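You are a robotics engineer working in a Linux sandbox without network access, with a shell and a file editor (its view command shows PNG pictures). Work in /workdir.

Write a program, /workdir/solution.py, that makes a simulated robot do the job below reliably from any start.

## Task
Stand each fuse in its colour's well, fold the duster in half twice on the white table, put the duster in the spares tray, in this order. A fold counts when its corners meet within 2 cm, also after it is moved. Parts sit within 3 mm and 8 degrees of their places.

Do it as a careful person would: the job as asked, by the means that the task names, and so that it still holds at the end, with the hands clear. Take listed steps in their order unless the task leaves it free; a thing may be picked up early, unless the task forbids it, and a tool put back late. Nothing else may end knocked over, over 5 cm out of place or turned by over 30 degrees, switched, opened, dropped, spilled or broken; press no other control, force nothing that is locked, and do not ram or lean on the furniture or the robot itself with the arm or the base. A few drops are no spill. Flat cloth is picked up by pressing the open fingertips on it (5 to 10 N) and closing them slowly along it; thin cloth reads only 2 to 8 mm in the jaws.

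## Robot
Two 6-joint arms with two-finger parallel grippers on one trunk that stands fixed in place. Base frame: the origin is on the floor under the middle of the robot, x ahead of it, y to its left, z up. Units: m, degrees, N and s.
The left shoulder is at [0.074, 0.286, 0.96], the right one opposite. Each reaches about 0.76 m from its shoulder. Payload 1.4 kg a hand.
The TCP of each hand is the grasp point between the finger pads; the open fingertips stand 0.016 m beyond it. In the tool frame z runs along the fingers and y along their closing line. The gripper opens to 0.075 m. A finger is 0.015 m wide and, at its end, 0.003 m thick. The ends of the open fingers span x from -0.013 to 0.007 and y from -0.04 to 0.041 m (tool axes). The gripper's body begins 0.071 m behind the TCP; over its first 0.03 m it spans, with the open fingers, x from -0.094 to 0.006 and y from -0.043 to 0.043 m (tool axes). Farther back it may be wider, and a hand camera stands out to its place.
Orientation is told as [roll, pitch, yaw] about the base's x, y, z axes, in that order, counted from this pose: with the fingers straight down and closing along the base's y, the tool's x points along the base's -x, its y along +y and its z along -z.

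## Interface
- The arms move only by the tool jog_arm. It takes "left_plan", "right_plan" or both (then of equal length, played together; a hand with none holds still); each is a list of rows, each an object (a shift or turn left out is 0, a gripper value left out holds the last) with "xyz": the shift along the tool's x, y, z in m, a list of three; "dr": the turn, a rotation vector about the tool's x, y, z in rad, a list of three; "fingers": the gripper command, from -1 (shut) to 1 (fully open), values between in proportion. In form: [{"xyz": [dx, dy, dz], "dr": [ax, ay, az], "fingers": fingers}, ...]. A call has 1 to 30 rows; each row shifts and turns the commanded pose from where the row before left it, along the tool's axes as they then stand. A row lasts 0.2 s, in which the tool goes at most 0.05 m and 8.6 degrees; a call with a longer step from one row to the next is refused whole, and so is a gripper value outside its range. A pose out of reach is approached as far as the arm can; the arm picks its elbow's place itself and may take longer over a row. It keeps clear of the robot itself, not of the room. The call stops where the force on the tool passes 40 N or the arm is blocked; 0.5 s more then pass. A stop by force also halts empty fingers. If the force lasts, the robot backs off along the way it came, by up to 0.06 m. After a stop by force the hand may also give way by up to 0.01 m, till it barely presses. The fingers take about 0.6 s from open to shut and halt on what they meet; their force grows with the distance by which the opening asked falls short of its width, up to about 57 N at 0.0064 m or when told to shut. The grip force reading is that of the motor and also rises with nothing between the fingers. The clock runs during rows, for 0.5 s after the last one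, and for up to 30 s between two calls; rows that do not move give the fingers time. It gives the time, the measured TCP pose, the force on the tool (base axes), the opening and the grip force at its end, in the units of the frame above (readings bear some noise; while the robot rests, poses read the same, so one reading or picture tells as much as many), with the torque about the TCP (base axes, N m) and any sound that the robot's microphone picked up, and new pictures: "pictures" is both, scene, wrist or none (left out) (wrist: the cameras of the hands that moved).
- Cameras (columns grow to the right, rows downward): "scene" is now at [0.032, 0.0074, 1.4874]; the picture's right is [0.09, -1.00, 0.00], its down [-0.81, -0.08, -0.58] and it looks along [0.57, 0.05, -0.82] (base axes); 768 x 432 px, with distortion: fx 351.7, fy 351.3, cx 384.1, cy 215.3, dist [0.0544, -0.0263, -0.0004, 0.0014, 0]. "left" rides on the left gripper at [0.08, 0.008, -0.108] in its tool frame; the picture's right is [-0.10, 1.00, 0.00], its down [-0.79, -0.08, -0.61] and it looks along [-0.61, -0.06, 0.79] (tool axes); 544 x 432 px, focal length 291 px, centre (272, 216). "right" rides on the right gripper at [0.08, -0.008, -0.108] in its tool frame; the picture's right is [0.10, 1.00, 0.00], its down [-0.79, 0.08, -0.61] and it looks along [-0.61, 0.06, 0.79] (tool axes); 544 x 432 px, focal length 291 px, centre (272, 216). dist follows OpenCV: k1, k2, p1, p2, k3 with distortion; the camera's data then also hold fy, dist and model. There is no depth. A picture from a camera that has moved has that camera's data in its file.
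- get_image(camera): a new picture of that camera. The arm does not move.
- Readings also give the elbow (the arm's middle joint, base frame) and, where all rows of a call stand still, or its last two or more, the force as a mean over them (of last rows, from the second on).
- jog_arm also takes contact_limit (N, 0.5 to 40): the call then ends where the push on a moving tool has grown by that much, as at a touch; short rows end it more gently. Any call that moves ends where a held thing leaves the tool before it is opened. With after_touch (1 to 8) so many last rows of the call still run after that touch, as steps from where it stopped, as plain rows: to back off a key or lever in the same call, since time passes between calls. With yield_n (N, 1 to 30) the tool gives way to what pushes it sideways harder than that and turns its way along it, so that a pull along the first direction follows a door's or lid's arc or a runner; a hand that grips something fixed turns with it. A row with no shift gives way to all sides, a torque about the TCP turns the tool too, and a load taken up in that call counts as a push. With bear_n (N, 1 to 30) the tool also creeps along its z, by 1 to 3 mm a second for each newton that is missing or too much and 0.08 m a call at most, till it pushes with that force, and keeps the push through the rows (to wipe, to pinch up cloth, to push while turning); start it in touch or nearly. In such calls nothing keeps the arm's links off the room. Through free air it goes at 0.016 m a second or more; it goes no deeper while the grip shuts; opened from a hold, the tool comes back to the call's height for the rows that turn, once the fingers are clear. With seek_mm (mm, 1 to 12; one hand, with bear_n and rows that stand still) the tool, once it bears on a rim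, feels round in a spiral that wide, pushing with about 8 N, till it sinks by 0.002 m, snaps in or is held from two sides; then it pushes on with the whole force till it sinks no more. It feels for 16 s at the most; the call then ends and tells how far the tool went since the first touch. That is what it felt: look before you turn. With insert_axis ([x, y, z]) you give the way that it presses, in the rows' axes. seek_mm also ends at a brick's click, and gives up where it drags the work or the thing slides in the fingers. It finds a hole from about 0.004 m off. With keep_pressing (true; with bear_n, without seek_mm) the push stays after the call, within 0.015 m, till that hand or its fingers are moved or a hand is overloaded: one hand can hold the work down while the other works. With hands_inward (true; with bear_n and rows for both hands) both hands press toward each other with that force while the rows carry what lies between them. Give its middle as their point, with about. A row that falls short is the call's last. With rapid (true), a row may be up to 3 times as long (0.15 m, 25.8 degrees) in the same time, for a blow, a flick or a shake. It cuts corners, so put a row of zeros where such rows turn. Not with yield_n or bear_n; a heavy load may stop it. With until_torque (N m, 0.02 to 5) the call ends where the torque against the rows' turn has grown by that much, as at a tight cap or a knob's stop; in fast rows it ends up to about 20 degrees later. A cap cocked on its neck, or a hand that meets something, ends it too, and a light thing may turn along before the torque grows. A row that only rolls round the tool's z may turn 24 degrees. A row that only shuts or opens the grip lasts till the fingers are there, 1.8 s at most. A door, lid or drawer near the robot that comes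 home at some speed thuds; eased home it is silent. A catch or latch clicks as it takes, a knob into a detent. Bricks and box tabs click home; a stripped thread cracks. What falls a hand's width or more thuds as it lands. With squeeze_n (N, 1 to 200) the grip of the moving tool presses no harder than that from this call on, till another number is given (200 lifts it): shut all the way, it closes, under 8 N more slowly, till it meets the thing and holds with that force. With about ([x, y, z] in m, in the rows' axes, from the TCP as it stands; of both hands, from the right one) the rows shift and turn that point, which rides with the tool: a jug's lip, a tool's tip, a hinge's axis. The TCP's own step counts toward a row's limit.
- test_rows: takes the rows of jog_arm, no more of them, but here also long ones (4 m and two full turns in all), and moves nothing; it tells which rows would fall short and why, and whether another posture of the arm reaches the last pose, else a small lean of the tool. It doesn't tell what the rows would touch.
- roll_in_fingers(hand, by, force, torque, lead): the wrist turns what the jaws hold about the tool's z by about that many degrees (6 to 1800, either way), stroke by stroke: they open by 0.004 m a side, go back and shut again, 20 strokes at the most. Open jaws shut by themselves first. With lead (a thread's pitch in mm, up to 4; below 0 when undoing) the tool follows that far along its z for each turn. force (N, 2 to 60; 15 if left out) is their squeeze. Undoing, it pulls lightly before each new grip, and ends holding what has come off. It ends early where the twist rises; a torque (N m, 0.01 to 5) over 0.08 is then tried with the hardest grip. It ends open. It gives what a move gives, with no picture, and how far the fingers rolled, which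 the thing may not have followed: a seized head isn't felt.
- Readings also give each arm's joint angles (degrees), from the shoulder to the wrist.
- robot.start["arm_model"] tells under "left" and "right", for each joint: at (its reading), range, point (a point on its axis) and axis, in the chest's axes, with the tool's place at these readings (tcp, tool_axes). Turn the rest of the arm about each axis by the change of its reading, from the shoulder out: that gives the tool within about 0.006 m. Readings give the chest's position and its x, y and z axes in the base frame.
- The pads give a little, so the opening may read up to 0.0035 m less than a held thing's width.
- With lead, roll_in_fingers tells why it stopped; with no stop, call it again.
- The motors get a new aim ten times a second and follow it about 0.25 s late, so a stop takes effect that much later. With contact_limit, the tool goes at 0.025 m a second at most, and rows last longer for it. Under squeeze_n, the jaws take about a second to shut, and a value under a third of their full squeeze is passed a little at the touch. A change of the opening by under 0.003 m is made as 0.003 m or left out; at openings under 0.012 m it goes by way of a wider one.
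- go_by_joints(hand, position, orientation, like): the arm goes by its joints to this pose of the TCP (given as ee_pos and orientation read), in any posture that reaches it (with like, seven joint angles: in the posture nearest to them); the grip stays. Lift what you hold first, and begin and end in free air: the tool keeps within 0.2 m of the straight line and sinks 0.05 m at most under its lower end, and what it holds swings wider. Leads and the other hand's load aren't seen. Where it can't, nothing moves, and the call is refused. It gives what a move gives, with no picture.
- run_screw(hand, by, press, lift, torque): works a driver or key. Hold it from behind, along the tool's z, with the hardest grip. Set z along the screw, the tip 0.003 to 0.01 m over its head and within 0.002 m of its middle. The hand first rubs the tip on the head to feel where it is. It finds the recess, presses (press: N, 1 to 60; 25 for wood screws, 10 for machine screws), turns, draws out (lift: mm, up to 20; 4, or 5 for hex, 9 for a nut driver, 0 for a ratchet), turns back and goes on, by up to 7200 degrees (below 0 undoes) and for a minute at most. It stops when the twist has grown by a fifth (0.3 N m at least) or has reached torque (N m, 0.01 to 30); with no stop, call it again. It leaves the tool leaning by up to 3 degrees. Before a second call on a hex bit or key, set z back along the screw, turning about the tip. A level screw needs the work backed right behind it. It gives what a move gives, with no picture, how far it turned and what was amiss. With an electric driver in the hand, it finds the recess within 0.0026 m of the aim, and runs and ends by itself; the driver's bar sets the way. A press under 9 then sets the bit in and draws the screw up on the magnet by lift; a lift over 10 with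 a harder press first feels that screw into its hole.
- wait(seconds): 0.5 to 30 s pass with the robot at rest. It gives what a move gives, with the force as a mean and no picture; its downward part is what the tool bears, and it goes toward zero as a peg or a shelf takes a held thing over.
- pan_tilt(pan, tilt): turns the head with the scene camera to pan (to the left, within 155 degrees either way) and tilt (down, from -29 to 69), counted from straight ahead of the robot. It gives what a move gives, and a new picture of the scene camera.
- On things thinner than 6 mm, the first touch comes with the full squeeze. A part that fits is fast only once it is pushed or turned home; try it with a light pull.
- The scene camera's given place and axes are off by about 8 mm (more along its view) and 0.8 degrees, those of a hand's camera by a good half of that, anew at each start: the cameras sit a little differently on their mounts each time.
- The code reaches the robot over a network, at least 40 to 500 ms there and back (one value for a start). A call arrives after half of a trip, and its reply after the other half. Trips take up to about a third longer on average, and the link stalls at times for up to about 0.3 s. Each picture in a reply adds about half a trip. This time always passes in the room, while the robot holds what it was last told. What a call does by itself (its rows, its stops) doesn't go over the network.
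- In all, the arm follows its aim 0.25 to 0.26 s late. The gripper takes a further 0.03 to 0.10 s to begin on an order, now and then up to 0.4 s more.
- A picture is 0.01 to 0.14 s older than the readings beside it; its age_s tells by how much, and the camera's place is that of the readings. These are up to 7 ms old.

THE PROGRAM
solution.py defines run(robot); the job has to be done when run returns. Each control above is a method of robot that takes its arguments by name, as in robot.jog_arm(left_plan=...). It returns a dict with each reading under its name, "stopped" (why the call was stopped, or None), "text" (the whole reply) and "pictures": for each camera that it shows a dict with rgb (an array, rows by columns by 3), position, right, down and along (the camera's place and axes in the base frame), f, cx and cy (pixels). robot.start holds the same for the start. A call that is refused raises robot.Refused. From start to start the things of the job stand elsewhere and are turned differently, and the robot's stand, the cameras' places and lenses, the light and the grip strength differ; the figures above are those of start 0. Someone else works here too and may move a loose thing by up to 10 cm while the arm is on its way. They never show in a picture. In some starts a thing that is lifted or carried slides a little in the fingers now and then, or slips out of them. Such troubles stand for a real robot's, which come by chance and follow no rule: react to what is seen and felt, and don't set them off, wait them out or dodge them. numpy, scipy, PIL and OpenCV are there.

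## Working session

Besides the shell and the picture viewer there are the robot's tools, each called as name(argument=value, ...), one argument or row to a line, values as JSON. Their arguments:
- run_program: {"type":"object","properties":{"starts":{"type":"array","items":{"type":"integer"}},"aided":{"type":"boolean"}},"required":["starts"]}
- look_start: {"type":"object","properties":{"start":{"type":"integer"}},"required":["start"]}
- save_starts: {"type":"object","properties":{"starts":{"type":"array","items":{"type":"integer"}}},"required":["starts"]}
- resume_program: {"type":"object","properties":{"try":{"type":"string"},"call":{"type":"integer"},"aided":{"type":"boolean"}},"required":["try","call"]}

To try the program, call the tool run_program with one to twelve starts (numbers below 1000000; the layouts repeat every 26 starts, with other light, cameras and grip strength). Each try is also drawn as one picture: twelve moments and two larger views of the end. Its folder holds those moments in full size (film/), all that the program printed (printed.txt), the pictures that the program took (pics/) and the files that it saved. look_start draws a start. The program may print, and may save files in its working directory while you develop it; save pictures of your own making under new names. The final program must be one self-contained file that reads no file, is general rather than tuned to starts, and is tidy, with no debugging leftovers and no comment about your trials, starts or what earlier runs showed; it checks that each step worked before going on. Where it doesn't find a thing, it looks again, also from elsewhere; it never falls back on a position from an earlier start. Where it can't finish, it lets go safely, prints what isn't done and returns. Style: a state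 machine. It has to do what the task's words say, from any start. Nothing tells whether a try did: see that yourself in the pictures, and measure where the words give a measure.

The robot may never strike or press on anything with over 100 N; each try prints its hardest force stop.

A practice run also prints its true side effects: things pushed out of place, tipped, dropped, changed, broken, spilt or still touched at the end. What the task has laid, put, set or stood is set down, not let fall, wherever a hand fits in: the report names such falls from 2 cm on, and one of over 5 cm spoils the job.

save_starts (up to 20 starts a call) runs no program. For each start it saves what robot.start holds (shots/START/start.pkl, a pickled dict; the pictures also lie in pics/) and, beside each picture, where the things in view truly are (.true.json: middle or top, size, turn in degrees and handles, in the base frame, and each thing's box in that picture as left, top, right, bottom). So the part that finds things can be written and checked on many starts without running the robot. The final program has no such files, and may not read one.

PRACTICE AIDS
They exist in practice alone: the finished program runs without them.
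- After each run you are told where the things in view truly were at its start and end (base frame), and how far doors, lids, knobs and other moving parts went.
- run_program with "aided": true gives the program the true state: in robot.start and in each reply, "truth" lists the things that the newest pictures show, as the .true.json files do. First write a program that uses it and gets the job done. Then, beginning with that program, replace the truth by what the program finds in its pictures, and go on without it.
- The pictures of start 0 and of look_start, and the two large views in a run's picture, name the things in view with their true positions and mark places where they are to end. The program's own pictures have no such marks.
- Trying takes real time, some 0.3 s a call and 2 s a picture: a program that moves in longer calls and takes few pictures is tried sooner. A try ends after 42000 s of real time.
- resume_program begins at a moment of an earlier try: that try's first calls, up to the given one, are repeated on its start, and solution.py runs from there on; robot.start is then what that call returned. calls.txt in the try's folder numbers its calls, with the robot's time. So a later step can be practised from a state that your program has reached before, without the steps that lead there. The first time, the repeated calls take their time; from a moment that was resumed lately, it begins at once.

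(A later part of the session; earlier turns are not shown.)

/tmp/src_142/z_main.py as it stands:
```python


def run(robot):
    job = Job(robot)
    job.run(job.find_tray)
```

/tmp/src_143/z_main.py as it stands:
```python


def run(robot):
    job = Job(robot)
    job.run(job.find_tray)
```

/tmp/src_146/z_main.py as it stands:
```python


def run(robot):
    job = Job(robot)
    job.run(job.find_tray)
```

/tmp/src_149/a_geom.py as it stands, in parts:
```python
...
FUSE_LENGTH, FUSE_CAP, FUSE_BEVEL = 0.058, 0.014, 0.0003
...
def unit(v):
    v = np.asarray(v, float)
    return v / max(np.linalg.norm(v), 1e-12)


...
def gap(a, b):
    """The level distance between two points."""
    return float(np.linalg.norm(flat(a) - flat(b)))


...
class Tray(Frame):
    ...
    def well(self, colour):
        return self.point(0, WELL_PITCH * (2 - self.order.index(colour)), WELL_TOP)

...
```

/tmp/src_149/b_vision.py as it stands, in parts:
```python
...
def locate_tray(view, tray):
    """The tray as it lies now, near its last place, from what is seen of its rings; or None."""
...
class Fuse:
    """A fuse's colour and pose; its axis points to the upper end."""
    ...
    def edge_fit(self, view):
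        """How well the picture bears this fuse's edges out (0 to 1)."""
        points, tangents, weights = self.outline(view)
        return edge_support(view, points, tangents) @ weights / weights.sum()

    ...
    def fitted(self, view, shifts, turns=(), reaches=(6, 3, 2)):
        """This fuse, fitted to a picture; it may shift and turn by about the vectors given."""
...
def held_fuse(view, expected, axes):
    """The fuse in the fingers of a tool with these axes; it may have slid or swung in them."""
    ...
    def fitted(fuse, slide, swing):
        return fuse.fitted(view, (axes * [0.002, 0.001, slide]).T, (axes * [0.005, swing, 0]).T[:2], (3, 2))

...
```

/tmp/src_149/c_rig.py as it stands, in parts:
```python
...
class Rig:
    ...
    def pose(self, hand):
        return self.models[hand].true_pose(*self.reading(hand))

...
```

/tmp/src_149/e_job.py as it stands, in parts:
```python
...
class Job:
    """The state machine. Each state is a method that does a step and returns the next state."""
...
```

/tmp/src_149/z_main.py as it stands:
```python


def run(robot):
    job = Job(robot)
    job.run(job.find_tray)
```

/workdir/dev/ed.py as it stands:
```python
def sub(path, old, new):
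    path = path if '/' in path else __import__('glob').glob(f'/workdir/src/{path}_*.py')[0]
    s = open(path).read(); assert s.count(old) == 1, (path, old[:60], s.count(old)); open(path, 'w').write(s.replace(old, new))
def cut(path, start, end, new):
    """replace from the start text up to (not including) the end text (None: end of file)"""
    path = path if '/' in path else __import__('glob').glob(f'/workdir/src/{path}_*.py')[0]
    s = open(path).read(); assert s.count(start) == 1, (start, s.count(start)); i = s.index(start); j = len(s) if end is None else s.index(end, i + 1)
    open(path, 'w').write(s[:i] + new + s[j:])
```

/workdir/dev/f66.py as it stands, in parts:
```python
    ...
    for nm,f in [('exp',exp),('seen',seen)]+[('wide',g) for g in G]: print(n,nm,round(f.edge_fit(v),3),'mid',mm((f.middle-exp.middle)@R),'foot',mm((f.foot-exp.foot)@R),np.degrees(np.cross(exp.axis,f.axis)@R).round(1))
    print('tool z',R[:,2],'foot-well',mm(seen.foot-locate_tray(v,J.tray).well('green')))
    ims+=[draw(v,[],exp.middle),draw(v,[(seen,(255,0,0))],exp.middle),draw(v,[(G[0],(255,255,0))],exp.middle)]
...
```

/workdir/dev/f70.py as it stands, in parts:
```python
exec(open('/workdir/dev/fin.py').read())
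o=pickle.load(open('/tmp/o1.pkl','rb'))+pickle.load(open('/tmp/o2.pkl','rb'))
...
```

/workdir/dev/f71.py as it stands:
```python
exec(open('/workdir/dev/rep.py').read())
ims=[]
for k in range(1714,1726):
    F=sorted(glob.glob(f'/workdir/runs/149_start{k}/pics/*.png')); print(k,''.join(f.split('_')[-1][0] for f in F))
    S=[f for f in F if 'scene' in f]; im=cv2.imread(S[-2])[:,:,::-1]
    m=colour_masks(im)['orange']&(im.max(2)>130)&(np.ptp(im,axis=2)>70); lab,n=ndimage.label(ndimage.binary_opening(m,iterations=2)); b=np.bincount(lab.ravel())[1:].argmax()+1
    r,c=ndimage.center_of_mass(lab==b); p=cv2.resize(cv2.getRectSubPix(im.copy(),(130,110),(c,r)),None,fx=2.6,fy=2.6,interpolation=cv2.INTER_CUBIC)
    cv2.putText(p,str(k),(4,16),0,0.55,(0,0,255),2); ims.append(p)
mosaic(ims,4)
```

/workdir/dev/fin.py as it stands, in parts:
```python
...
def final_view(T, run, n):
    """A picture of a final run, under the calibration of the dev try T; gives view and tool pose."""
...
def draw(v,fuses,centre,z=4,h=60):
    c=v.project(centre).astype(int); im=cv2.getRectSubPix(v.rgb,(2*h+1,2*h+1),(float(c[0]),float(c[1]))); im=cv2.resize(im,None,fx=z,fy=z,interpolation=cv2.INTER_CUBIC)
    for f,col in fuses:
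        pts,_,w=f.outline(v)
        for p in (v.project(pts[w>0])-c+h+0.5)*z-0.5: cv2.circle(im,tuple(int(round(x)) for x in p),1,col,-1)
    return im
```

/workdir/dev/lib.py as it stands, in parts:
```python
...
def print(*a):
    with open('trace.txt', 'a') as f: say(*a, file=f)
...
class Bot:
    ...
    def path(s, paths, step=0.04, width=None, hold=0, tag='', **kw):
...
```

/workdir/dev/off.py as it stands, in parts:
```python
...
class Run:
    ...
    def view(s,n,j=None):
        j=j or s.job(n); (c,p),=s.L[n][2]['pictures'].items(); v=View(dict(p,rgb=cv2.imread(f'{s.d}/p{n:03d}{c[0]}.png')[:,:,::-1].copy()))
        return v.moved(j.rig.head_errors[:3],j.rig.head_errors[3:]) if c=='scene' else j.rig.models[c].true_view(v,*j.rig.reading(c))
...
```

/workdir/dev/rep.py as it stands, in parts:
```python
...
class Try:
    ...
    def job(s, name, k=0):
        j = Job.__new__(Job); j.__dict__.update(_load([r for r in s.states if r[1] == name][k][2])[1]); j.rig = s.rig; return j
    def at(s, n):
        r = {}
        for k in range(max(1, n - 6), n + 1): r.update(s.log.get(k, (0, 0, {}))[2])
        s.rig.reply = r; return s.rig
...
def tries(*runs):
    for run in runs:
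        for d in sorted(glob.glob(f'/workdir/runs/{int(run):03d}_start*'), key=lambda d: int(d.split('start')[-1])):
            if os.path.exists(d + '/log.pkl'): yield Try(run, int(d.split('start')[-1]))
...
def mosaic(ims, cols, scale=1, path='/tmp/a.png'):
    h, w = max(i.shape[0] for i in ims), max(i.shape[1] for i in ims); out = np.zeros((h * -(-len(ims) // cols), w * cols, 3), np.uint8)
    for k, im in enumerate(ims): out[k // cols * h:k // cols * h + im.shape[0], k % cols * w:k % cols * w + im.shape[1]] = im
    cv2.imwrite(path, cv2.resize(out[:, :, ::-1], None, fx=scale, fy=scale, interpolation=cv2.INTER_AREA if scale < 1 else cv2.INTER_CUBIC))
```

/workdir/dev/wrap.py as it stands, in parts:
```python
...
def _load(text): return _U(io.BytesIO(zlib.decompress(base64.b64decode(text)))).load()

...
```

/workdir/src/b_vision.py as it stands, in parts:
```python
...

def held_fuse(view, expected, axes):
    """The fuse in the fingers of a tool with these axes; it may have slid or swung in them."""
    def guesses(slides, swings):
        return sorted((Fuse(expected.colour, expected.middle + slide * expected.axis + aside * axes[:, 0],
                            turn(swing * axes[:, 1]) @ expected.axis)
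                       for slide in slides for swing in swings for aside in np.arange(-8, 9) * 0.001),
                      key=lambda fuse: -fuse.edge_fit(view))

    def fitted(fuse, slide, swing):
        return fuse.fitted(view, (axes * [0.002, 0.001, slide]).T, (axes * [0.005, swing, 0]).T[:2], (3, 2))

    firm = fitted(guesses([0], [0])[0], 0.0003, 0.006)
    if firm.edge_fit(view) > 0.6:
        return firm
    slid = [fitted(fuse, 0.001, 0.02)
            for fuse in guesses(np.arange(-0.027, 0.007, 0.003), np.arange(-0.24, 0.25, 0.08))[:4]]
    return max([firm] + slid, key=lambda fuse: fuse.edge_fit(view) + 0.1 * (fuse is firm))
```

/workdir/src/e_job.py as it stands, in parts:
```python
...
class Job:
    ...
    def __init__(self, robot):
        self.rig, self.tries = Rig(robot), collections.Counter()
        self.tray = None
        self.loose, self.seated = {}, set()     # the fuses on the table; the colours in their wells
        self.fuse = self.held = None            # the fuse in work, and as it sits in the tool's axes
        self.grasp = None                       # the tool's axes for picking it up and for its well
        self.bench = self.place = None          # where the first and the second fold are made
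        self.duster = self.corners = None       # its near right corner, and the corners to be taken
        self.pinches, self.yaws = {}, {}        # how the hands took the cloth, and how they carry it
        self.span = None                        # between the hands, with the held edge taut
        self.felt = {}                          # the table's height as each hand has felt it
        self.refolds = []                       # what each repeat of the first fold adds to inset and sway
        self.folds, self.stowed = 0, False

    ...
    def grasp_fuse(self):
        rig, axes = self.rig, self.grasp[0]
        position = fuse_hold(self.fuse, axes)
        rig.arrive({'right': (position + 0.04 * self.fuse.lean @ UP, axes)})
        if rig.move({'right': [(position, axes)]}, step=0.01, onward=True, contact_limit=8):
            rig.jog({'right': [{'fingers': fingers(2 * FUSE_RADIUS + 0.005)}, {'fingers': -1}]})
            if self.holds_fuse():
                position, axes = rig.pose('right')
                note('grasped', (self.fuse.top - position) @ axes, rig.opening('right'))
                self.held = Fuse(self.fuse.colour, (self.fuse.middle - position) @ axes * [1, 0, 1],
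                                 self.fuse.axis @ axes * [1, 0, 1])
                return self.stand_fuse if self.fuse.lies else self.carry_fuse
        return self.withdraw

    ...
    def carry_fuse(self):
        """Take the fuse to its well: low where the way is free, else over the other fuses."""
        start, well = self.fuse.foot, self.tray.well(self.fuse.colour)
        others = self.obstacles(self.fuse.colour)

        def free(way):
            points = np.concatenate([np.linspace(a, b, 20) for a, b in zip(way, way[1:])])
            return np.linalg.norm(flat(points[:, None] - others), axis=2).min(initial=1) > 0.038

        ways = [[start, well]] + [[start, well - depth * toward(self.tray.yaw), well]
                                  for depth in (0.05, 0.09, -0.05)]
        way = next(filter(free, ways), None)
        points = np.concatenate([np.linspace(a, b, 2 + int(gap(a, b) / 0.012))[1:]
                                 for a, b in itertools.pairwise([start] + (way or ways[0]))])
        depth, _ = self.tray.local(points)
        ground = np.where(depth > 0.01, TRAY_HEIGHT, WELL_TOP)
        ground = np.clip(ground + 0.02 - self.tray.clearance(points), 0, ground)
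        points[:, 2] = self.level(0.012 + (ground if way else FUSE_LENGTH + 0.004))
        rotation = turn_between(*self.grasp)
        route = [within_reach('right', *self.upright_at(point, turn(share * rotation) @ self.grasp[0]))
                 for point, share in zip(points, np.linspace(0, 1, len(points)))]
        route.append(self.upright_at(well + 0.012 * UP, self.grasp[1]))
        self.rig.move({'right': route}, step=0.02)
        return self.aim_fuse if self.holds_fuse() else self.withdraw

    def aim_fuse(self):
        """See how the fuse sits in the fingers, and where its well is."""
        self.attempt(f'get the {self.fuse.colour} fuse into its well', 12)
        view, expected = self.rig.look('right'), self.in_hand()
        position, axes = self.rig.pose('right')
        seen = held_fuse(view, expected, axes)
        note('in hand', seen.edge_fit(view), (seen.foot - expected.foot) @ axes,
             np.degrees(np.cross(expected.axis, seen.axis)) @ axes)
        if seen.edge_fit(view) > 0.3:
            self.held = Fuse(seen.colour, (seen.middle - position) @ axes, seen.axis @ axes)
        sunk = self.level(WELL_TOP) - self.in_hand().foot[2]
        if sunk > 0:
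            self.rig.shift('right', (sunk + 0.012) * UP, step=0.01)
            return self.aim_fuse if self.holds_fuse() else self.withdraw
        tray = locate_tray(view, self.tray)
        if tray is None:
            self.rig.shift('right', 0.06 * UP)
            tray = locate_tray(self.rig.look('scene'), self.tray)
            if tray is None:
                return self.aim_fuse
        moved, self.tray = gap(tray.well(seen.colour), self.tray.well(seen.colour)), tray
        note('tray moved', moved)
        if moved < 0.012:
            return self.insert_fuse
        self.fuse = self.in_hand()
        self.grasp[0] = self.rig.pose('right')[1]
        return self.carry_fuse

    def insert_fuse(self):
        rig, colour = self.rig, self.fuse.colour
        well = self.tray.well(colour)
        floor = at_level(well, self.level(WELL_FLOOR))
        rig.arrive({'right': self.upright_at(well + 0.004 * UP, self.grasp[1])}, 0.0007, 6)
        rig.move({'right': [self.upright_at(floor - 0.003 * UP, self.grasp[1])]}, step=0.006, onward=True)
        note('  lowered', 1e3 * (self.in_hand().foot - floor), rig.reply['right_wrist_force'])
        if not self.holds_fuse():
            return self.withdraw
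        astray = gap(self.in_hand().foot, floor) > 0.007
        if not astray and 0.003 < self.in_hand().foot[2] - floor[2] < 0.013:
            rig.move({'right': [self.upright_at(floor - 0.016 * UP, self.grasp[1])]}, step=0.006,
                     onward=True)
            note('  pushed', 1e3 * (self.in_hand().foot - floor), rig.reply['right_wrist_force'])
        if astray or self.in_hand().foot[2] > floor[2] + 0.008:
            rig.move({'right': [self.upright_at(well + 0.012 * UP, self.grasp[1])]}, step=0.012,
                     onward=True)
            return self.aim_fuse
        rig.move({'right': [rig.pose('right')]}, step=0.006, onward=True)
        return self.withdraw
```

View /tmp/a.png

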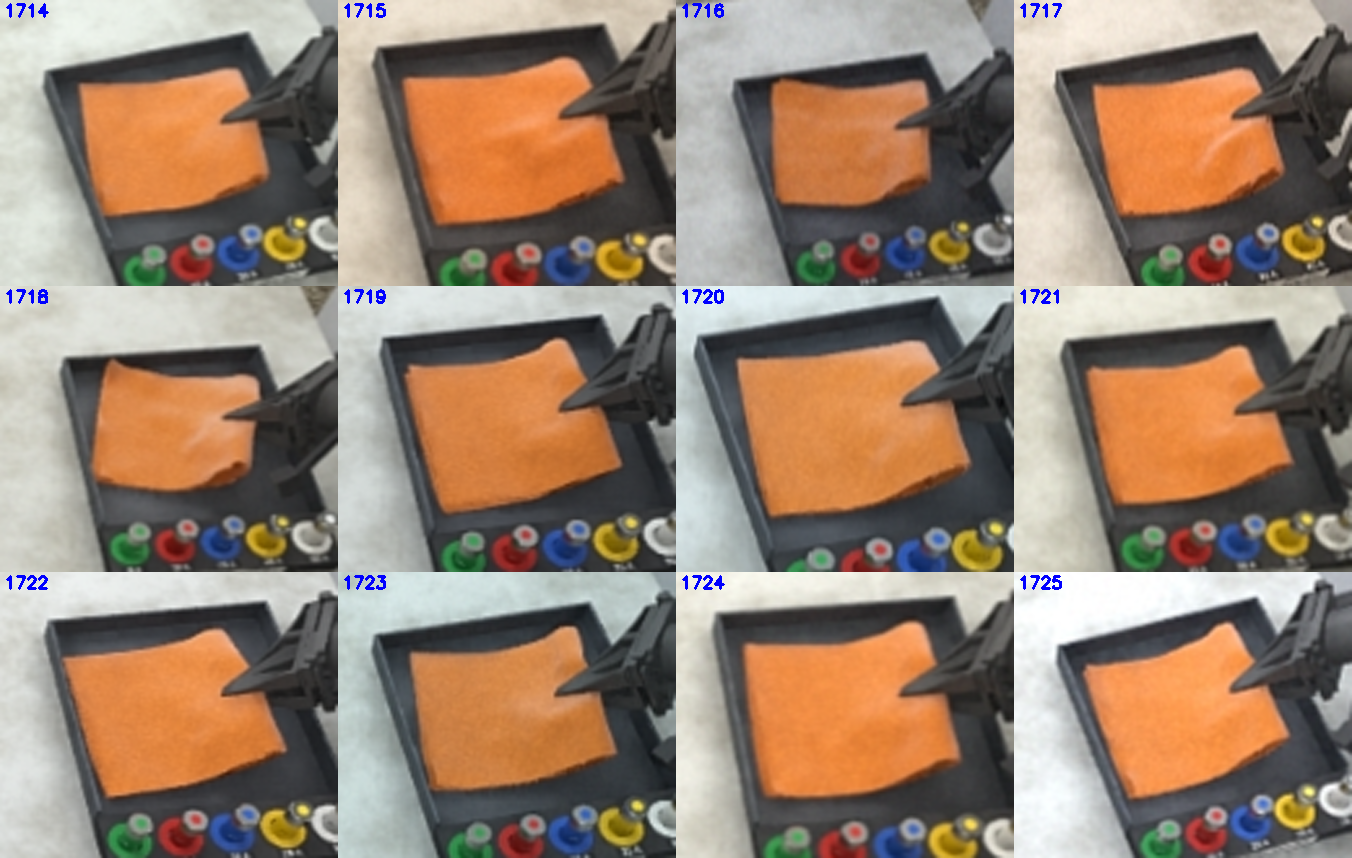

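View /workdir/start0/pics/000_scene.png

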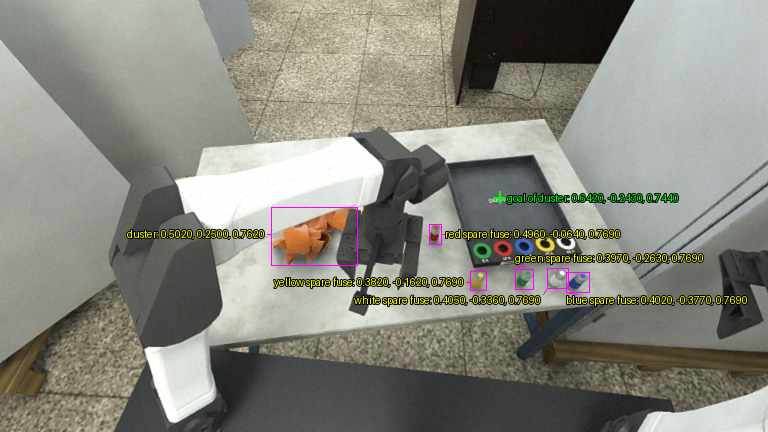

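```bash
cd /workdir && python - <<'EOF'
import numpy as np
D=[([[.421,-.194],[.433,-.243],[.447,-.293],[.459,-.342],[.472,-.392]],[.6,-.253],[.529,.039]),([[.375,-.223],[.382,-.273],[.39,-.324],[.397,-.375],[.405,-.426]],[.547,-.301],[.506,-.004]),([[.465,-.178],[.477,-.228],[.488,-.277],[.499,-.328],[.511,-.377]],[.642,-.243],[.581,.05]),([[.403,-.24],[.41,-.291],[.418,-.341],[.426,-.392],[.433,-.442]],[.574,-.318],[.533,-.02]),([[.473,-.157],[.487,-.207],[.5,-.256],[.513,-.305],[.526,-.355]],[.653,-.215],[.579,.076]),([[.38,-.22],[.383,-.27],[.387,-.321],[.391,-.372],[.395,-.424]],[.545,-.31],[.527,-.01]),([[.387,-.213],[.397,-.263],[.408,-.313],[.418,-.363],[.429,-.413]],[.563,-.28],[.504,.014]),([[.366,-.261],[.371,-.312],[.378,-.363],[.382,-.414],[.387,-.464]],[.534,-.346],[.508,-.048]),([[.348,-.262],[.35,-.314],[.354,-.365],[.356,-.416],[.361,-.467]],[.511,-.355],[.497,-.055]),([[.409,-.172],[.422,-.223],[.437,-.272],[.45,-.321],[.464,-.371]],[.589,-.23],[.513,.06]),([[.394,-.114],[.409,-.163],[.422,-.213],[.437,-.261],[.452,-.311]],[.575,-.167],[.493,.121]),([[.367,-.243],[.375,-.293],[.381,-.344],[.388,-.394],[.396,-.445]],[.538,-.321],[.5,-.024])]
L=[]
for f,tray,table in D:
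    l=np.subtract(table,tray); l/=np.linalg.norm(l); L.append(1e3*np.subtract(f,tray)@np.array([[l[1],-l[0]],l]).T)
L=np.array(L); print(L.mean(0).round(1).tolist(), 'max from mean', np.linalg.norm(L-L.mean(0),axis=2).max().round(1))
EOF
sed -i 's/S\[-2\]/S[-3]/; s/; print(k,.*$//' dev/f71.py && python dev/f71.py && python - <<'EOF'
import glob,cv2,numpy as np
F=sorted(glob.glob('/workdir/runs/149_start1717/pics/*.png'))[18:30]
ims=[cv2.resize(cv2.imread(f),(340,270),interpolation=cv2.INTER_AREA) for f in F]
cv2.imwrite('/tmp/b.png',np.vstack([np.hstack(ims[i:i+4]) for i in (0,4,8)]))
EOF
```

```text
[[-159.5, 100.2], [-159.1, 49.0], [-158.1, -2.2], [-157.8, -53.2], [-156.8, -104.6]] max from mean 1.8
```

View /tmp/a.png

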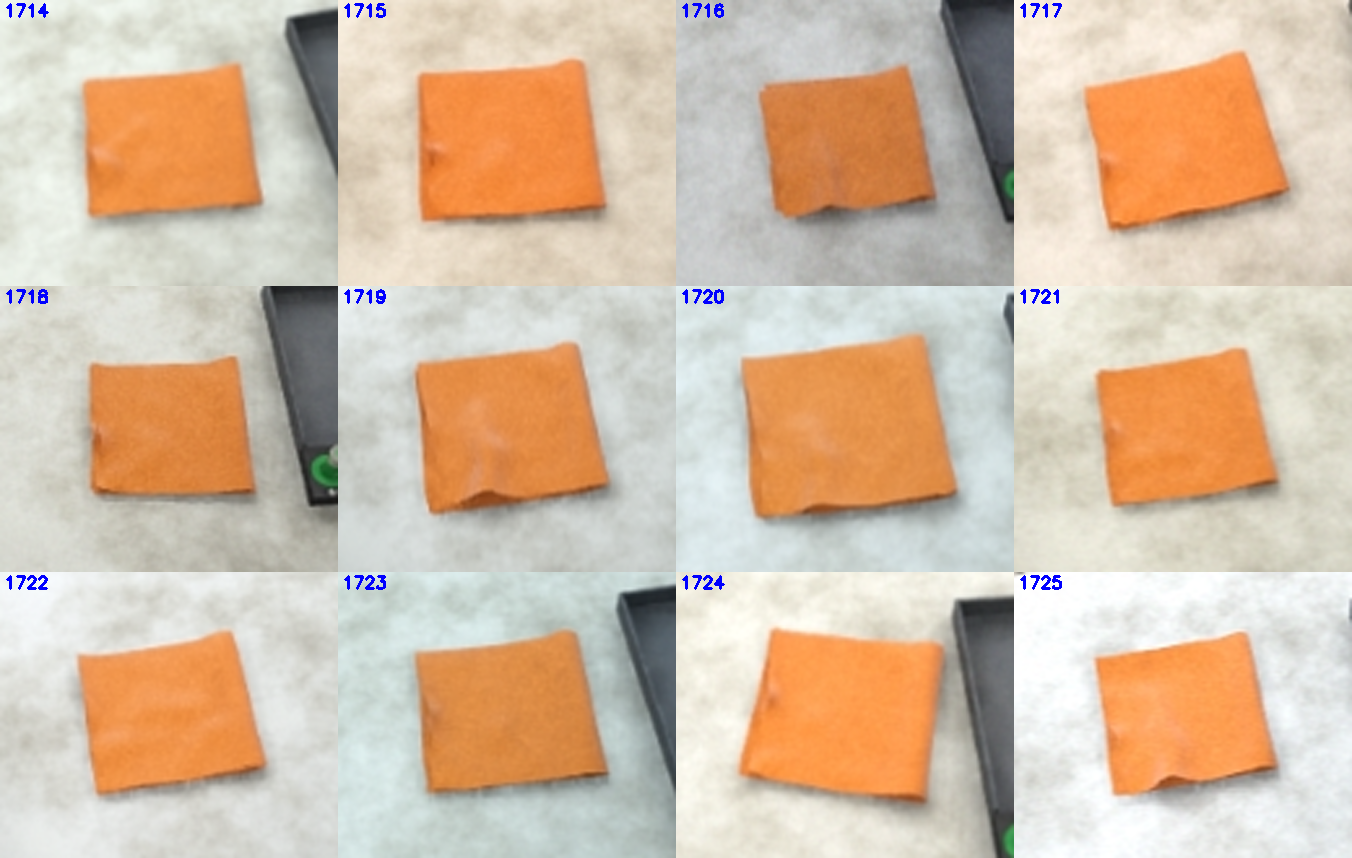

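View /tmp/b.png

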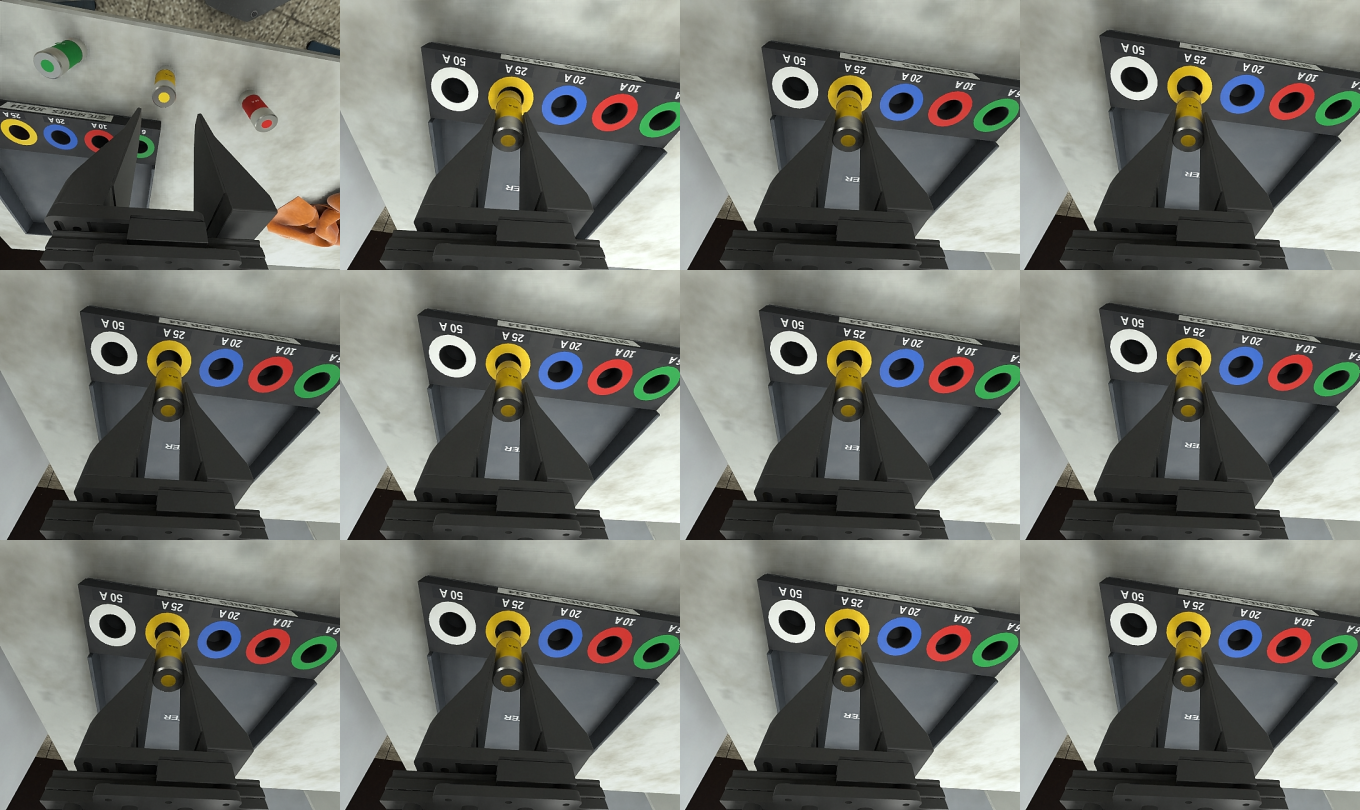

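```bash
cd /workdir && python dev/build.py stop=choose_places
```

```text
2175 lines
```

run_program(
  starts=[1717],
  aided=true,
)

```text
start 1717: the program ran to its end; ended at 178 s after 111 calls; force stops 0; side effects: none; picture: runs/150_start1717/film.png
truly, at the start (base frame, m): green spare fuse middle [0.307, -0.33, 0.769], turned -76.0 degrees; red spare fuse middle [0.301, -0.127, 0.769], turned -52.0 degrees; blue spare fuse middle [0.342, -0.467, 0.769], turned -68.0 degrees; yellow spare fuse middle [0.305, -0.232, 0.769], turned -93.0 degrees; white spare fuse middle [0.323, -0.42, 0.769], turned -92.0 degrees; duster middle [0.469, 0.184, 0.762], its own corners [[0.407, 0.269, 0.741], [0.392, 0.14, 0.768], [0.453, 0.082, 0.741], [0.573, 0.306, 0.741]], 29% lying open; white table top [0.533, -0.02, 0.74], turned -81.0 degrees; spares tray top [0.574, -0.318, 0.744], turned -81.0 degrees; spares tray middle [0.544, -0.322, 0.755], turned -81.0 degrees
truly, at the end (base frame, m): green spare fuse middle [0.404, -0.24, 0.773], turned -76.0 degrees; red spare fuse middle [0.41, -0.291, 0.773], turned -51.0 degrees; blue spare fuse middle [0.418, -0.342, 0.773], turned -28.0 degrees; yellow spare fuse middle [0.425, -0.392, 0.773], turned -92.0 degrees; white spare fuse middle [0.433, -0.442, 0.773], turned -92.0 degrees; duster middle [0.469, 0.184, 0.762], its own corners [[0.407, 0.269, 0.741], [0.392, 0.14, 0.768], [0.453, 0.082, 0.741], [0.573, 0.306, 0.741]], 29% lying open; white table top [0.533, -0.02, 0.74], turned -81.0 degrees; spares tray top [0.574, -0.318, 0.744], turned -81.0 degrees; spares tray middle [0.544, -0.322, 0.755], turned -81.0 degrees
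Not done: fold the duster twice; put the duster in the tray
```

```bash
cd /workdir && cp /tmp/solution_149.py solution.py; R=$(ls runs | tail -1); grep "calibrated\|grasped\|in hand\|lowered\|pushed\|tray moved\|^fuse" runs/$R/trace.txt | cut -c1-130 | head -70
```

```text
calibrated 0.6236 (5, 2, 3, 3, 5, 5, 5, 5, 4, 5) [0.4155 -0.3444 0.7635] 6.845
fuse yellow [0.3007 -0.2352 0.7703] moved 0.004188
grasped [-0.0041 -0.0005 -0.018] 0.0211
in hand 0.7433 [-0.0009 0.0001 -0.0001] [0.0092 0.1399 -0.0001]
tray moved 0.0004563
  lowered [0.2344 1.1435 0.2526] (-0.9, 0.1, 2.3)
fuse green [0.3016 -0.3319 0.7703] moved 0.00288
grasped [-0.0065 -0.0006 -0.0204] 0.0211
in hand 0.599 [-0.0011 0.0001 0] [0.0299 0.0708 0.0004]
tray moved 0.001518
  lowered [0.8428 0.8276 0.6646] (-0.1, 0.2, 1.7)
fuse blue [0.3384 -0.4668 0.7703] moved 0.002345
grasped [-0.0029 -0.0003 -0.0177] 0.0211
in hand 0.7062 [-0.0009 0.0001 -0.0001] [0.1231 0.1626 0]
tray moved 0.00051
  lowered [0.5736 -0.1476 -0.8724] (-0.9, 0.9, 0.9)
fuse white [0.3184 -0.4206 0.7703] moved 9.359e-05
grasped [-0.0049 -0.0006 -0.0163] 0.0211
in hand 0.6856 [-0.0004 -0.0002 -0.0001] [0.1018 0.0747 0.0001]
tray moved 0.003397
  lowered [0.5362 -0.7681 0.0724] (-1.3, -0.2, 2.2)
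fuse red [0.3009 -0.1302 0.7703] moved 0.00398
grasped [-0.0047 -0.0016 -0.0195] 0.0211
in hand 0.6289 [-0.0006 -0.0002 -0.0002] [-0.0538 0.3547 -0.0002]
tray moved 0.001195
  lowered [1.0051 0.4919 -1.3408] (0.4, 0.3, 1.3)
```

```bash
cd /workdir && cat > dev/f72.py <<'EOF'
exec(open('/workdir/dev/fin.py').read())
T=Try(150,1717); J=T.job('aim_fuse',0); K=T.job('insert_fuse',0)
print('dev: held',(1e3*K.held.foot).round(1),K.held.axis.round(3),'well',(1e3*K.tray.well('yellow')).round(1))
F=sorted(glob.glob('/workdir/runs/149_start1717/pics/*.png'))[19:30]; held,tray=J.held,J.tray; ims=[]
for f in F:
    n=int(os.path.basename(f)[:3]); v,(p,ax)=final_view(T,149,n)
    ex=Fuse('yellow',p+ax@held.middle,ax@held.axis); s=held_fuse(v,ex,ax)
    held=Fuse('yellow',(s.middle-p)@ax,s.axis@ax); tray=locate_tray(v,tray)
    free=s.fitted(v,(ax*[0.003,0.002,0.003]).T,(ax*[0.03,0.05,0]).T[:2],(3,2))
    print(n,f'{s.edge_fit(v):.2f}',(1e3*held.foot).round(1),held.axis.round(3),'well',(1e3*tray.well('yellow')).round(1),'foot-well',(1e3*(s.foot-tray.well('yellow'))).round(1),f'free {free.edge_fit(v):.2f}',(1e3*(free.foot-p)@ax).round(1),(free.axis@ax).round(3))
    if len(ims)<3: ims.append(draw(v,[(s,(255,0,255))],s.middle,3,70))
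mosaic(ims,3)
EOF
python dev/f72.py; sed -n 33,150p runs/149_start1717/calls.txt | awk '{printf "%s%.1f ", ($4=="get_image"?"\nPIC ":""), $2-t; t=$2}' | head -14
```

```text
dev: held [-4.7  0.1 39.9] [-0.008  0.    -1.   ] well [ 421.8 -395.3  763.5]
48 0.74 [-0.3  0.2 48.3] [-0.08   0.    -0.997] well [ 421.7 -395.5  763.5] foot-well [-2.4 -1.8  2. ] free 0.74 [-0.2  0.2 47.8] [-0.073 -0.002 -0.997]
60 0.69 [-0.   0.2 48.2] [-0.081 -0.001 -0.997] well [ 423.4 -393.3  763.5] foot-well [-4.2 -1.5  8.5] free 0.67 [ 1.8  0.3 47.1] [-0.102 -0.002 -0.995]
66 0.63 [-0.1  0.2 48.2] [-0.08  -0.    -0.997] well [ 423.4 -393.2  763.5] foot-well [ 3.1  0.8 10.9] free 0.65 [-1.5  0.1 48.2] [-0.053  0.001 -0.999]
77 0.61 [-0.2  0.2 48.2] [-0.079 -0.    -0.997] well [ 423.1 -393.6  763.5] foot-well [-0.5  0.4 10. ] free 0.69 [-2.4  0.3 48.4] [-0.038 -0.002 -0.999]
88 0.65 [-0.1  0.1 48.2] [-0.078  0.001 -0.997] well [ 423.3 -393.3  763.5] foot-well [-2.2  0.7  6.9] free 0.66 [-1.4 -0.2 48. ] [-0.052  0.007 -0.999]
94 0.61 [-0.3  0.1 48.1] [-0.077  0.002 -0.997] well [ 423.4 -392.9  763.5] foot-well [0.4 0.3 8.6] free 0.78 [-3.5 -0.1 48.3] [-0.017  0.005 -1.   ]
101 0.62 [-0.3  0.1 48.1] [-0.076  0.002 -0.997] well [ 422.9 -392.9  763.5] foot-well [ 1.2  0.7 11.1] free 0.65 [-1.4  0.2 48.4] [-0.057 -0.    -0.998]
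111 0.64 [-0.2  0.1 48.1] [-0.076  0.002 -0.997] well [ 423.  -393.1  763.5] foot-well [-2.7  1.3  9.6] free 0.63 [ 0.  -0.1 47.8] [-0.076  0.006 -0.997]
120 0.60 [-0.2  0.1 48.1] [-0.076  0.002 -0.997] well [ 423.1 -392.9  763.5] foot-well [-0.5  1.2  9. ] free 0.60 [-0.1  0.1 47.7] [-0.072  0.003 -0.997]
131 0.62 [-0.2  0.1 48.1] [-0.075  0.003 -0.997] well [ 422.9 -394.2  763.5] foot-well [ 0.3  2.4 10.6] free 0.62 [-0.1  0.2 47.7] [-0.072  0.001 -0.997]
138 0.79 [-4.5 -0.1 45.6] [ 0.047  0.003 -0.999] well [ 423.5 -393.5  763.5] foot-well [ 2.1  0.7 13.4] free 0.76 [-4.  -0.1 47.1] [ 0.013  0.004 -1.   ]

PIC 54.3 1.9 1.9 2.2 1.3 4.4 
PIC 0.1 2.6 1.7 1.8 1.7 1.8 1.8 1.5 1.2 
PIC 0.0 1.9 1.8 1.5 1.2 
PIC 0.1 1.6 1.6 1.8 1.7 1.8 2.0 1.5 1.2 
PIC 0.0 1.7 1.8 1.7 2.1 1.8 1.7 1.6 1.1 
PIC 0.1 1.9 1.8 1.5 1.2 
PIC 0.0 1.7 1.8 1.8 1.5 1.2 
PIC 0.0 1.7 1.8 1.8 2.0 1.8 1.5 1.2 
PIC 0.0 1.9 1.8 1.8 1.7 1.8 1.5 1.2 
PIC 0.0 1.9 1.6 1.8 1.7 1.8 1.7 1.6 1.2 
PIC 0.0 1.7 1.8 1.7 1.6 1.3 
PIC 0.1 2.3 1.8 1.8 1.7 1.8 1.9 1.6 0.8 0.9 1.4 2.6 
PIC 0.0 3.3 
```

View /tmp/a.png

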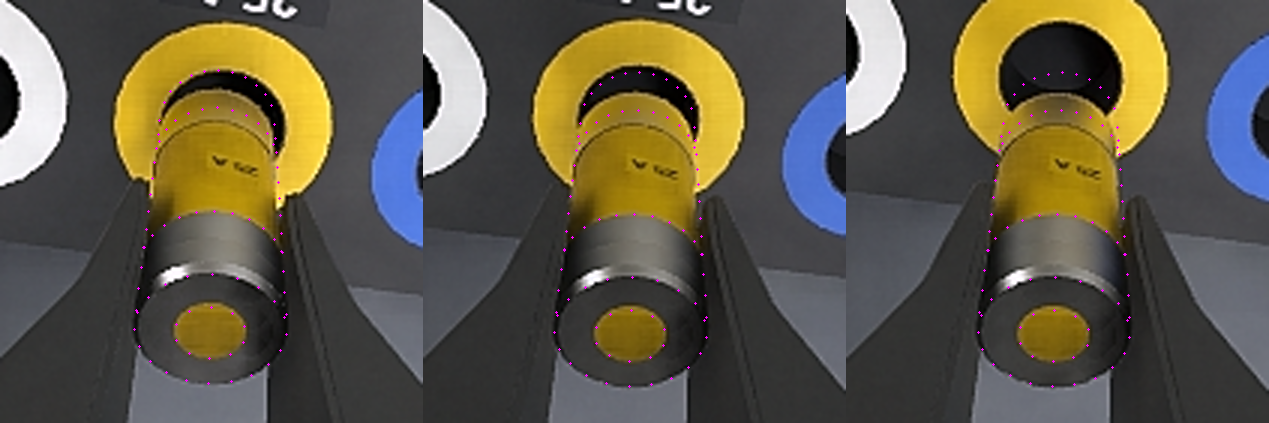

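```bash
cd /workdir && cat > /tmp/e4.py <<'EOF'
from ed import *
sub('b', '''def held_fuse(view, expected, axes):
    """The fuse in the fingers of a tool with these axes; it may have slid or swung in them."""
''', '''def held_fuse(view, expected, axes, trusted):
    """The fuse in the fingers of a tool with these axes; it may have slid or swung in them.

    A trusted expectation is kept unless another pose fits the picture plainly better."""
''')
sub('b', "    if firm.edge_fit(view) > 0.6:", "    if trusted and firm.edge_fit(view) > 0.6:")
sub('b', "0.1 * (fuse is firm))", "0.1 * (trusted and fuse is firm))")
sub('e', "held_fuse(view, expected, axes)", "held_fuse(view, expected, axes, trusted=not self.missed)")
sub('e', """        self.bench = self.place = None """, """        self.missed = False                     # whether it has missed the well in this grip
        self.bench = self.place = None """)
sub('e', """                                 self.fuse.axis @ axes * [1, 0, 1])
""", """                                 self.fuse.axis @ axes * [1, 0, 1])
                self.missed = False
""")
sub('e', """                     onward=True)
            return self.aim_fuse
""", """                     onward=True)
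            self.missed = True
            return self.aim_fuse
""")
EOF
PYTHONPATH=dev python /tmp/e4.py && cat > dev/f73.py <<'EOF'
exec(open('/workdir/dev/fin.py').read())
T=Try(150,1717); J=T.job('aim_fuse',0); held=J.held
for i,f in enumerate(sorted(glob.glob('/workdir/runs/149_start1717/pics/*.png'))[19:30]):
    n=int(os.path.basename(f)[:3]); v,(p,ax)=final_view(T,149,n)
    s=held_fuse(v,Fuse('yellow',p+ax@held.middle,ax@held.axis),ax,i==0)
    if i==0: held=Fuse('yellow',(s.middle-p)@ax,s.axis@ax)
    print(n,f'{s.edge_fit(v):.2f}',(1e3*(s.foot-p)@ax).round(1),(s.axis@ax).round(3))
E=[]
for T in tries(120,128):
    for a,b in zip(T.states,T.states[1:]):
        if a[1]=='aim_fuse' and b[1]=='insert_fuse':
            n=int(a[0])+1; h=_load(b[2])[1]['held']; v=T.view(n); p,ax=T.at(n).pose('right')
            ex=Fuse(h.colour,p+ax@h.middle,ax@h.axis); s=held_fuse(v,ex,ax,False)
            E.append((1e3*gap(s.foot,ex.foot),1e3*abs((s.foot-ex.foot)[2]),np.degrees(np.linalg.norm(np.cross(s.axis,ex.axis)))))
print(len(E),np.percentile(E,[50,80,90,97,100],axis=0).round(1).T)
EOF
timeout 400 python dev/f73.py
```

```text
48 0.74 [-0.3  0.2 48.3] [-0.08   0.    -0.997]
60 0.78 [-4.5  0.1 45.9] [ 0.041 -0.001 -0.999]
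66 0.81 [-4.6  0.1 45.9] [ 0.044 -0.001 -0.999]
77 0.77 [-4.7  0.1 46. ] [ 0.043 -0.001 -0.999]
88 0.77 [-4.7  0.  45.9] [ 0.046  0.    -0.999]
94 0.77 [-4.7  0.  45.9] [ 0.044  0.    -0.999]
101 0.76 [-4.7  0.  45.8] [ 0.049  0.    -0.999]
111 0.78 [-4.7 -0.  45.8] [ 0.046  0.    -0.999]
120 0.79 [-4.8  0.  45.8] [ 0.049  0.    -0.999]
131 0.78 [-4.8 -0.  45.8] [ 0.05   0.001 -0.999]
138 0.79 [-4.5 -0.  45.7] [ 0.044  0.001 -0.999]
169 [[ 1.   1.8  2.9  8.7 11.4]
 [ 2.4  3.1  5.2  5.6  8.3]
 [ 2.6  3.8  4.2  9.2  9.8]]
```

```bash
cd /workdir && cat > /tmp/e5.py <<'EOF'
from ed import *
sub('e', "trusted=not self.missed)", "trusted=self.misses < 2)")
sub('e', "self.missed = False                     # whether it has missed the well in this grip", "self.misses = 0                         # how often it has missed the well in this grip")
sub('e', "self.missed = False", "self.misses = 0")
sub('e', "self.missed = True", "self.misses += 1")
EOF
PYTHONPATH=dev python /tmp/e5.py && sed -n 36,40p runs/149_start1717/calls.txt && python dev/build.py resume=150_start1717:aim_fuse start=aim_fuse stop=choose_fuse
```

```text
36 60.3 s jog_arm
37 61.6 s jog_arm
38 66.0 s jog_arm
39 66.1 s get_image
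40 68.7 s jog_arm
resume runs/150_start1717 call 38 aim_fuse
2180 lines
```

resume_program(
  try="149_start1717",
  call=38,
  aided=true,
)

```text
start 1717: the program ran to its end; ended at 85 s after 13 calls; force stops 0; side effects: none; picture: runs/151_start1717/film.png
truly, at the start (base frame, m): green spare fuse middle [0.307, -0.33, 0.769], turned -76.0 degrees; red spare fuse middle [0.301, -0.127, 0.769], turned -52.0 degrees; blue spare fuse middle [0.342, -0.467, 0.769], turned -68.0 degrees; yellow spare fuse middle [0.305, -0.232, 0.769], turned -93.0 degrees; white spare fuse middle [0.323, -0.42, 0.769], turned -92.0 degrees; duster middle [0.469, 0.184, 0.762], its own corners [[0.407, 0.269, 0.741], [0.392, 0.14, 0.768], [0.453, 0.082, 0.741], [0.573, 0.306, 0.741]], 29% lying open; white table top [0.533, -0.02, 0.74], turned -81.0 degrees; spares tray top [0.574, -0.318, 0.744], turned -81.0 degrees; spares tray middle [0.544, -0.322, 0.755], turned -81.0 degrees
truly, at the end (base frame, m): green spare fuse middle [0.307, -0.33, 0.769], turned -76.0 degrees; red spare fuse middle [0.301, -0.127, 0.769], turned -52.0 degrees; blue spare fuse middle [0.342, -0.467, 0.769], turned -68.0 degrees; yellow spare fuse middle [0.426, -0.392, 0.773], turned -90.0 degrees; white spare fuse middle [0.323, -0.42, 0.769], turned -92.0 degrees; duster middle [0.469, 0.184, 0.762], its own corners [[0.407, 0.269, 0.741], [0.392, 0.14, 0.768], [0.453, 0.082, 0.741], [0.573, 0.306, 0.741]], 29% lying open; white table top [0.533, -0.02, 0.74], turned -81.0 degrees; spares tray top [0.574, -0.318, 0.744], turned -81.0 degrees; spares tray middle [0.544, -0.322, 0.755], turned -81.0 degrees
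Not done: stand the fuses in their wells; fold the duster twice; put the duster in the tray
```

```bash
cd /workdir; R=$(ls runs | tail -1); grep "in hand\|lowered\|pushed\|survey " runs/$R/trace.txt | cut -c1-110 | head -30; python dev/build.py final; awk 'length>110' solution.py | wc -l; diff solution.py /tmp/solution_149.py
```

```text
in hand 0.7478 [0.0002 0.0001 0.0084] [0.0046 0.5633 -0]
  lowered [0.9449 1.7713 -0.1001] (0.3, 0, 2.2)
survey {'yellow'} {white: [0.3186 -0.4208 0.7703], blue: [0.3362 -0.4678 0.7703], green: [0.304 -0.3308 0.7703
2043 lines
0
619,622c619,620
< def held_fuse(view, expected, axes, trusted):
<     """The fuse in the fingers of a tool with these axes; it may have slid or swung in them.
< 
<     A trusted expectation is kept unless another pose fits the picture plainly better."""
---
> def held_fuse(view, expected, axes):
>     """The fuse in the fingers of a tool with these axes; it may have slid or swung in them."""
633c631
<     if trusted and firm.edge_fit(view) > 0.6:
---
>     if firm.edge_fit(view) > 0.6:
637c635
<     return max([firm] + slid, key=lambda fuse: fuse.edge_fit(view) + 0.1 * (trusted and fuse is firm))
---
>     return max([firm] + slid, key=lambda fuse: fuse.edge_fit(view) + 0.1 * (fuse is firm))
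1137d1134
<         self.misses = 0                         # how often it has missed the well in this grip
1361d1357
<                 self.misses = 0
1453c1449
<         seen = held_fuse(view, expected, axes, trusted=self.misses < 2)
---
>         seen = held_fuse(view, expected, axes)
1488d1483
<             self.misses += 1
```

```bash
cd /workdir && cat > dev/w9.py <<'EOF'
_held_fuse = held_fuse
def held_fuse(view, expected, axes, trusted):
    return expected if trusted else _held_fuse(view, expected, axes, trusted)
_aim = Job.aim_fuse
def aim_fuse(self):
    if not self.misses:
        axis = unit([-0.08, 0, -0.997]); self.held = Fuse('yellow', np.array([-0.0003, 0.0002, 0.0483]) + FUSE_LENGTH / 2 * axis, axis)
    return _aim(self)
Job.aim_fuse = aim_fuse
EOF
python dev/build.py extra=w9 resume=150_start1717:aim_fuse start=aim_fuse stop=choose_fuse
```

```text
resume runs/150_start1717 call 38 aim_fuse
2190 lines
```

resume_program(
  try="149_start1717",
  call=38,
  aided=true,
)

```text
start 1717: the program ran to its end; ended at 79 s after 10 calls; force stops 0; side effects: none; picture: runs/152_start1717/film.png
truly, at the start (base frame, m): green spare fuse middle [0.307, -0.33, 0.769], turned -76.0 degrees; red spare fuse middle [0.301, -0.127, 0.769], turned -52.0 degrees; blue spare fuse middle [0.342, -0.467, 0.769], turned -68.0 degrees; yellow spare fuse middle [0.305, -0.232, 0.769], turned -93.0 degrees; white spare fuse middle [0.323, -0.42, 0.769], turned -92.0 degrees; duster middle [0.469, 0.184, 0.762], its own corners [[0.407, 0.269, 0.741], [0.392, 0.14, 0.768], [0.453, 0.082, 0.741], [0.573, 0.306, 0.741]], 29% lying open; white table top [0.533, -0.02, 0.74], turned -81.0 degrees; spares tray top [0.574, -0.318, 0.744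], turned -81.0 degrees; spares tray middle [0.544, -0.322, 0.755], turned -81.0 degrees
truly, at the end (base frame, m): green spare fuse middle [0.307, -0.33, 0.769], turned -76.0 degrees; red spare fuse middle [0.301, -0.127, 0.769], turned -52.0 degrees; blue spare fuse middle [0.342, -0.467, 0.769], turned -68.0 degrees; yellow spare fuse middle [0.426, -0.392, 0.773], turned -91.0 degrees; white spare fuse middle [0.323, -0.42, 0.769], turned -92.0 degrees; duster middle [0.469, 0.184, 0.762], its own corners [[0.407, 0.269, 0.741], [0.392, 0.14, 0.768], [0.453, 0.082, 0.741], [0.573, 0.306, 0.741]], 29% lying open; white table top [0.533, -0.02, 0.74], turned -81.0 degrees; spares tray top [0.574, -0.318, 0.744], turned -81.0 degrees; spares tray middle [0.544, -0.322, 0.755], turned -81.0 degrees
Not done: stand the fuses in their wells; fold the duster twice; put the duster in the tray
```

```bash
cd /workdir; R=$(ls runs | tail -1); grep "in hand\|lowered\|pushed\|survey " runs/$R/trace.txt | cut -c1-110 | head -30; python dev/build.py final; cp solution.py /tmp/solution_153.py; rm -rf /tmp/src_153; cp -r src /tmp/src_153
```

```text
in hand 0.7447 [0 0 0] [0 0 0]
  lowered [-2.0173 1.2672 0.0527] (-1.2, 0.5, 1.7)
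survey {'yellow'} {white: [0.3184 -0.4207 0.7703], blue: [0.3362 -0.4677 0.7703], green: [0.3041 -0.3307 0.770
2043 lines
```

```bash
cd /workdir && sed -i 's/\[-0.08, 0, -0.997\]/[-0.13, 0, -0.99]/; s/\[-0.0003, 0.0002/[0.003, 0.0002/' dev/w9.py && python dev/build.py extra=w9 resume=150_start1717:aim_fuse start=aim_fuse stop=choose_fuse
```

```text
resume runs/150_start1717 call 38 aim_fuse
2190 lines
```

resume_program(
  try="149_start1717",
  call=38,
  aided=true,
)

```text
start 1717: the program ran to its end; ended at 92 s after 20 calls; force stops 0; side effects: none; picture: runs/153_start1717/film.png
truly, at the start (base frame, m): green spare fuse middle [0.307, -0.33, 0.769], turned -76.0 degrees; red spare fuse middle [0.301, -0.127, 0.769], turned -52.0 degrees; blue spare fuse middle [0.342, -0.467, 0.769], turned -68.0 degrees; yellow spare fuse middle [0.305, -0.232, 0.769], turned -93.0 degrees; white spare fuse middle [0.323, -0.42, 0.769], turned -92.0 degrees; duster middle [0.469, 0.184, 0.762], its own corners [[0.407, 0.269, 0.741], [0.392, 0.14, 0.768], [0.453, 0.082, 0.741], [0.573, 0.306, 0.741]], 29% lying open; white table top [0.533, -0.02, 0.74], turned -81.0 degrees; spares tray top [0.574, -0.318, 0.744], turned -81.0 degrees; spares tray middle [0.544, -0.322, 0.755], turned -81.0 degrees
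truly, at the end (base frame, m): green spare fuse middle [0.307, -0.33, 0.769], turned -76.0 degrees; red spare fuse middle [0.301, -0.127, 0.769], turned -52.0 degrees; blue spare fuse middle [0.342, -0.467, 0.769], turned -68.0 degrees; yellow spare fuse middle [0.426, -0.392, 0.773], turned -90.0 degrees; white spare fuse middle [0.323, -0.42, 0.769], turned -92.0 degrees; duster middle [0.469, 0.184, 0.762], its own corners [[0.407, 0.269, 0.741], [0.392, 0.14, 0.768], [0.453, 0.082, 0.741], [0.573, 0.306, 0.741]], 29% lying open; white table top [0.533, -0.02, 0.74], turned -81.0 degrees; spares tray top [0.574, -0.318, 0.744], turned -81.0 degrees; spares tray middle [0.544, -0.322, 0.755], turned -81.0 degrees
Not done: stand the fuses in their wells; fold the duster twice; put the duster in the tray
```

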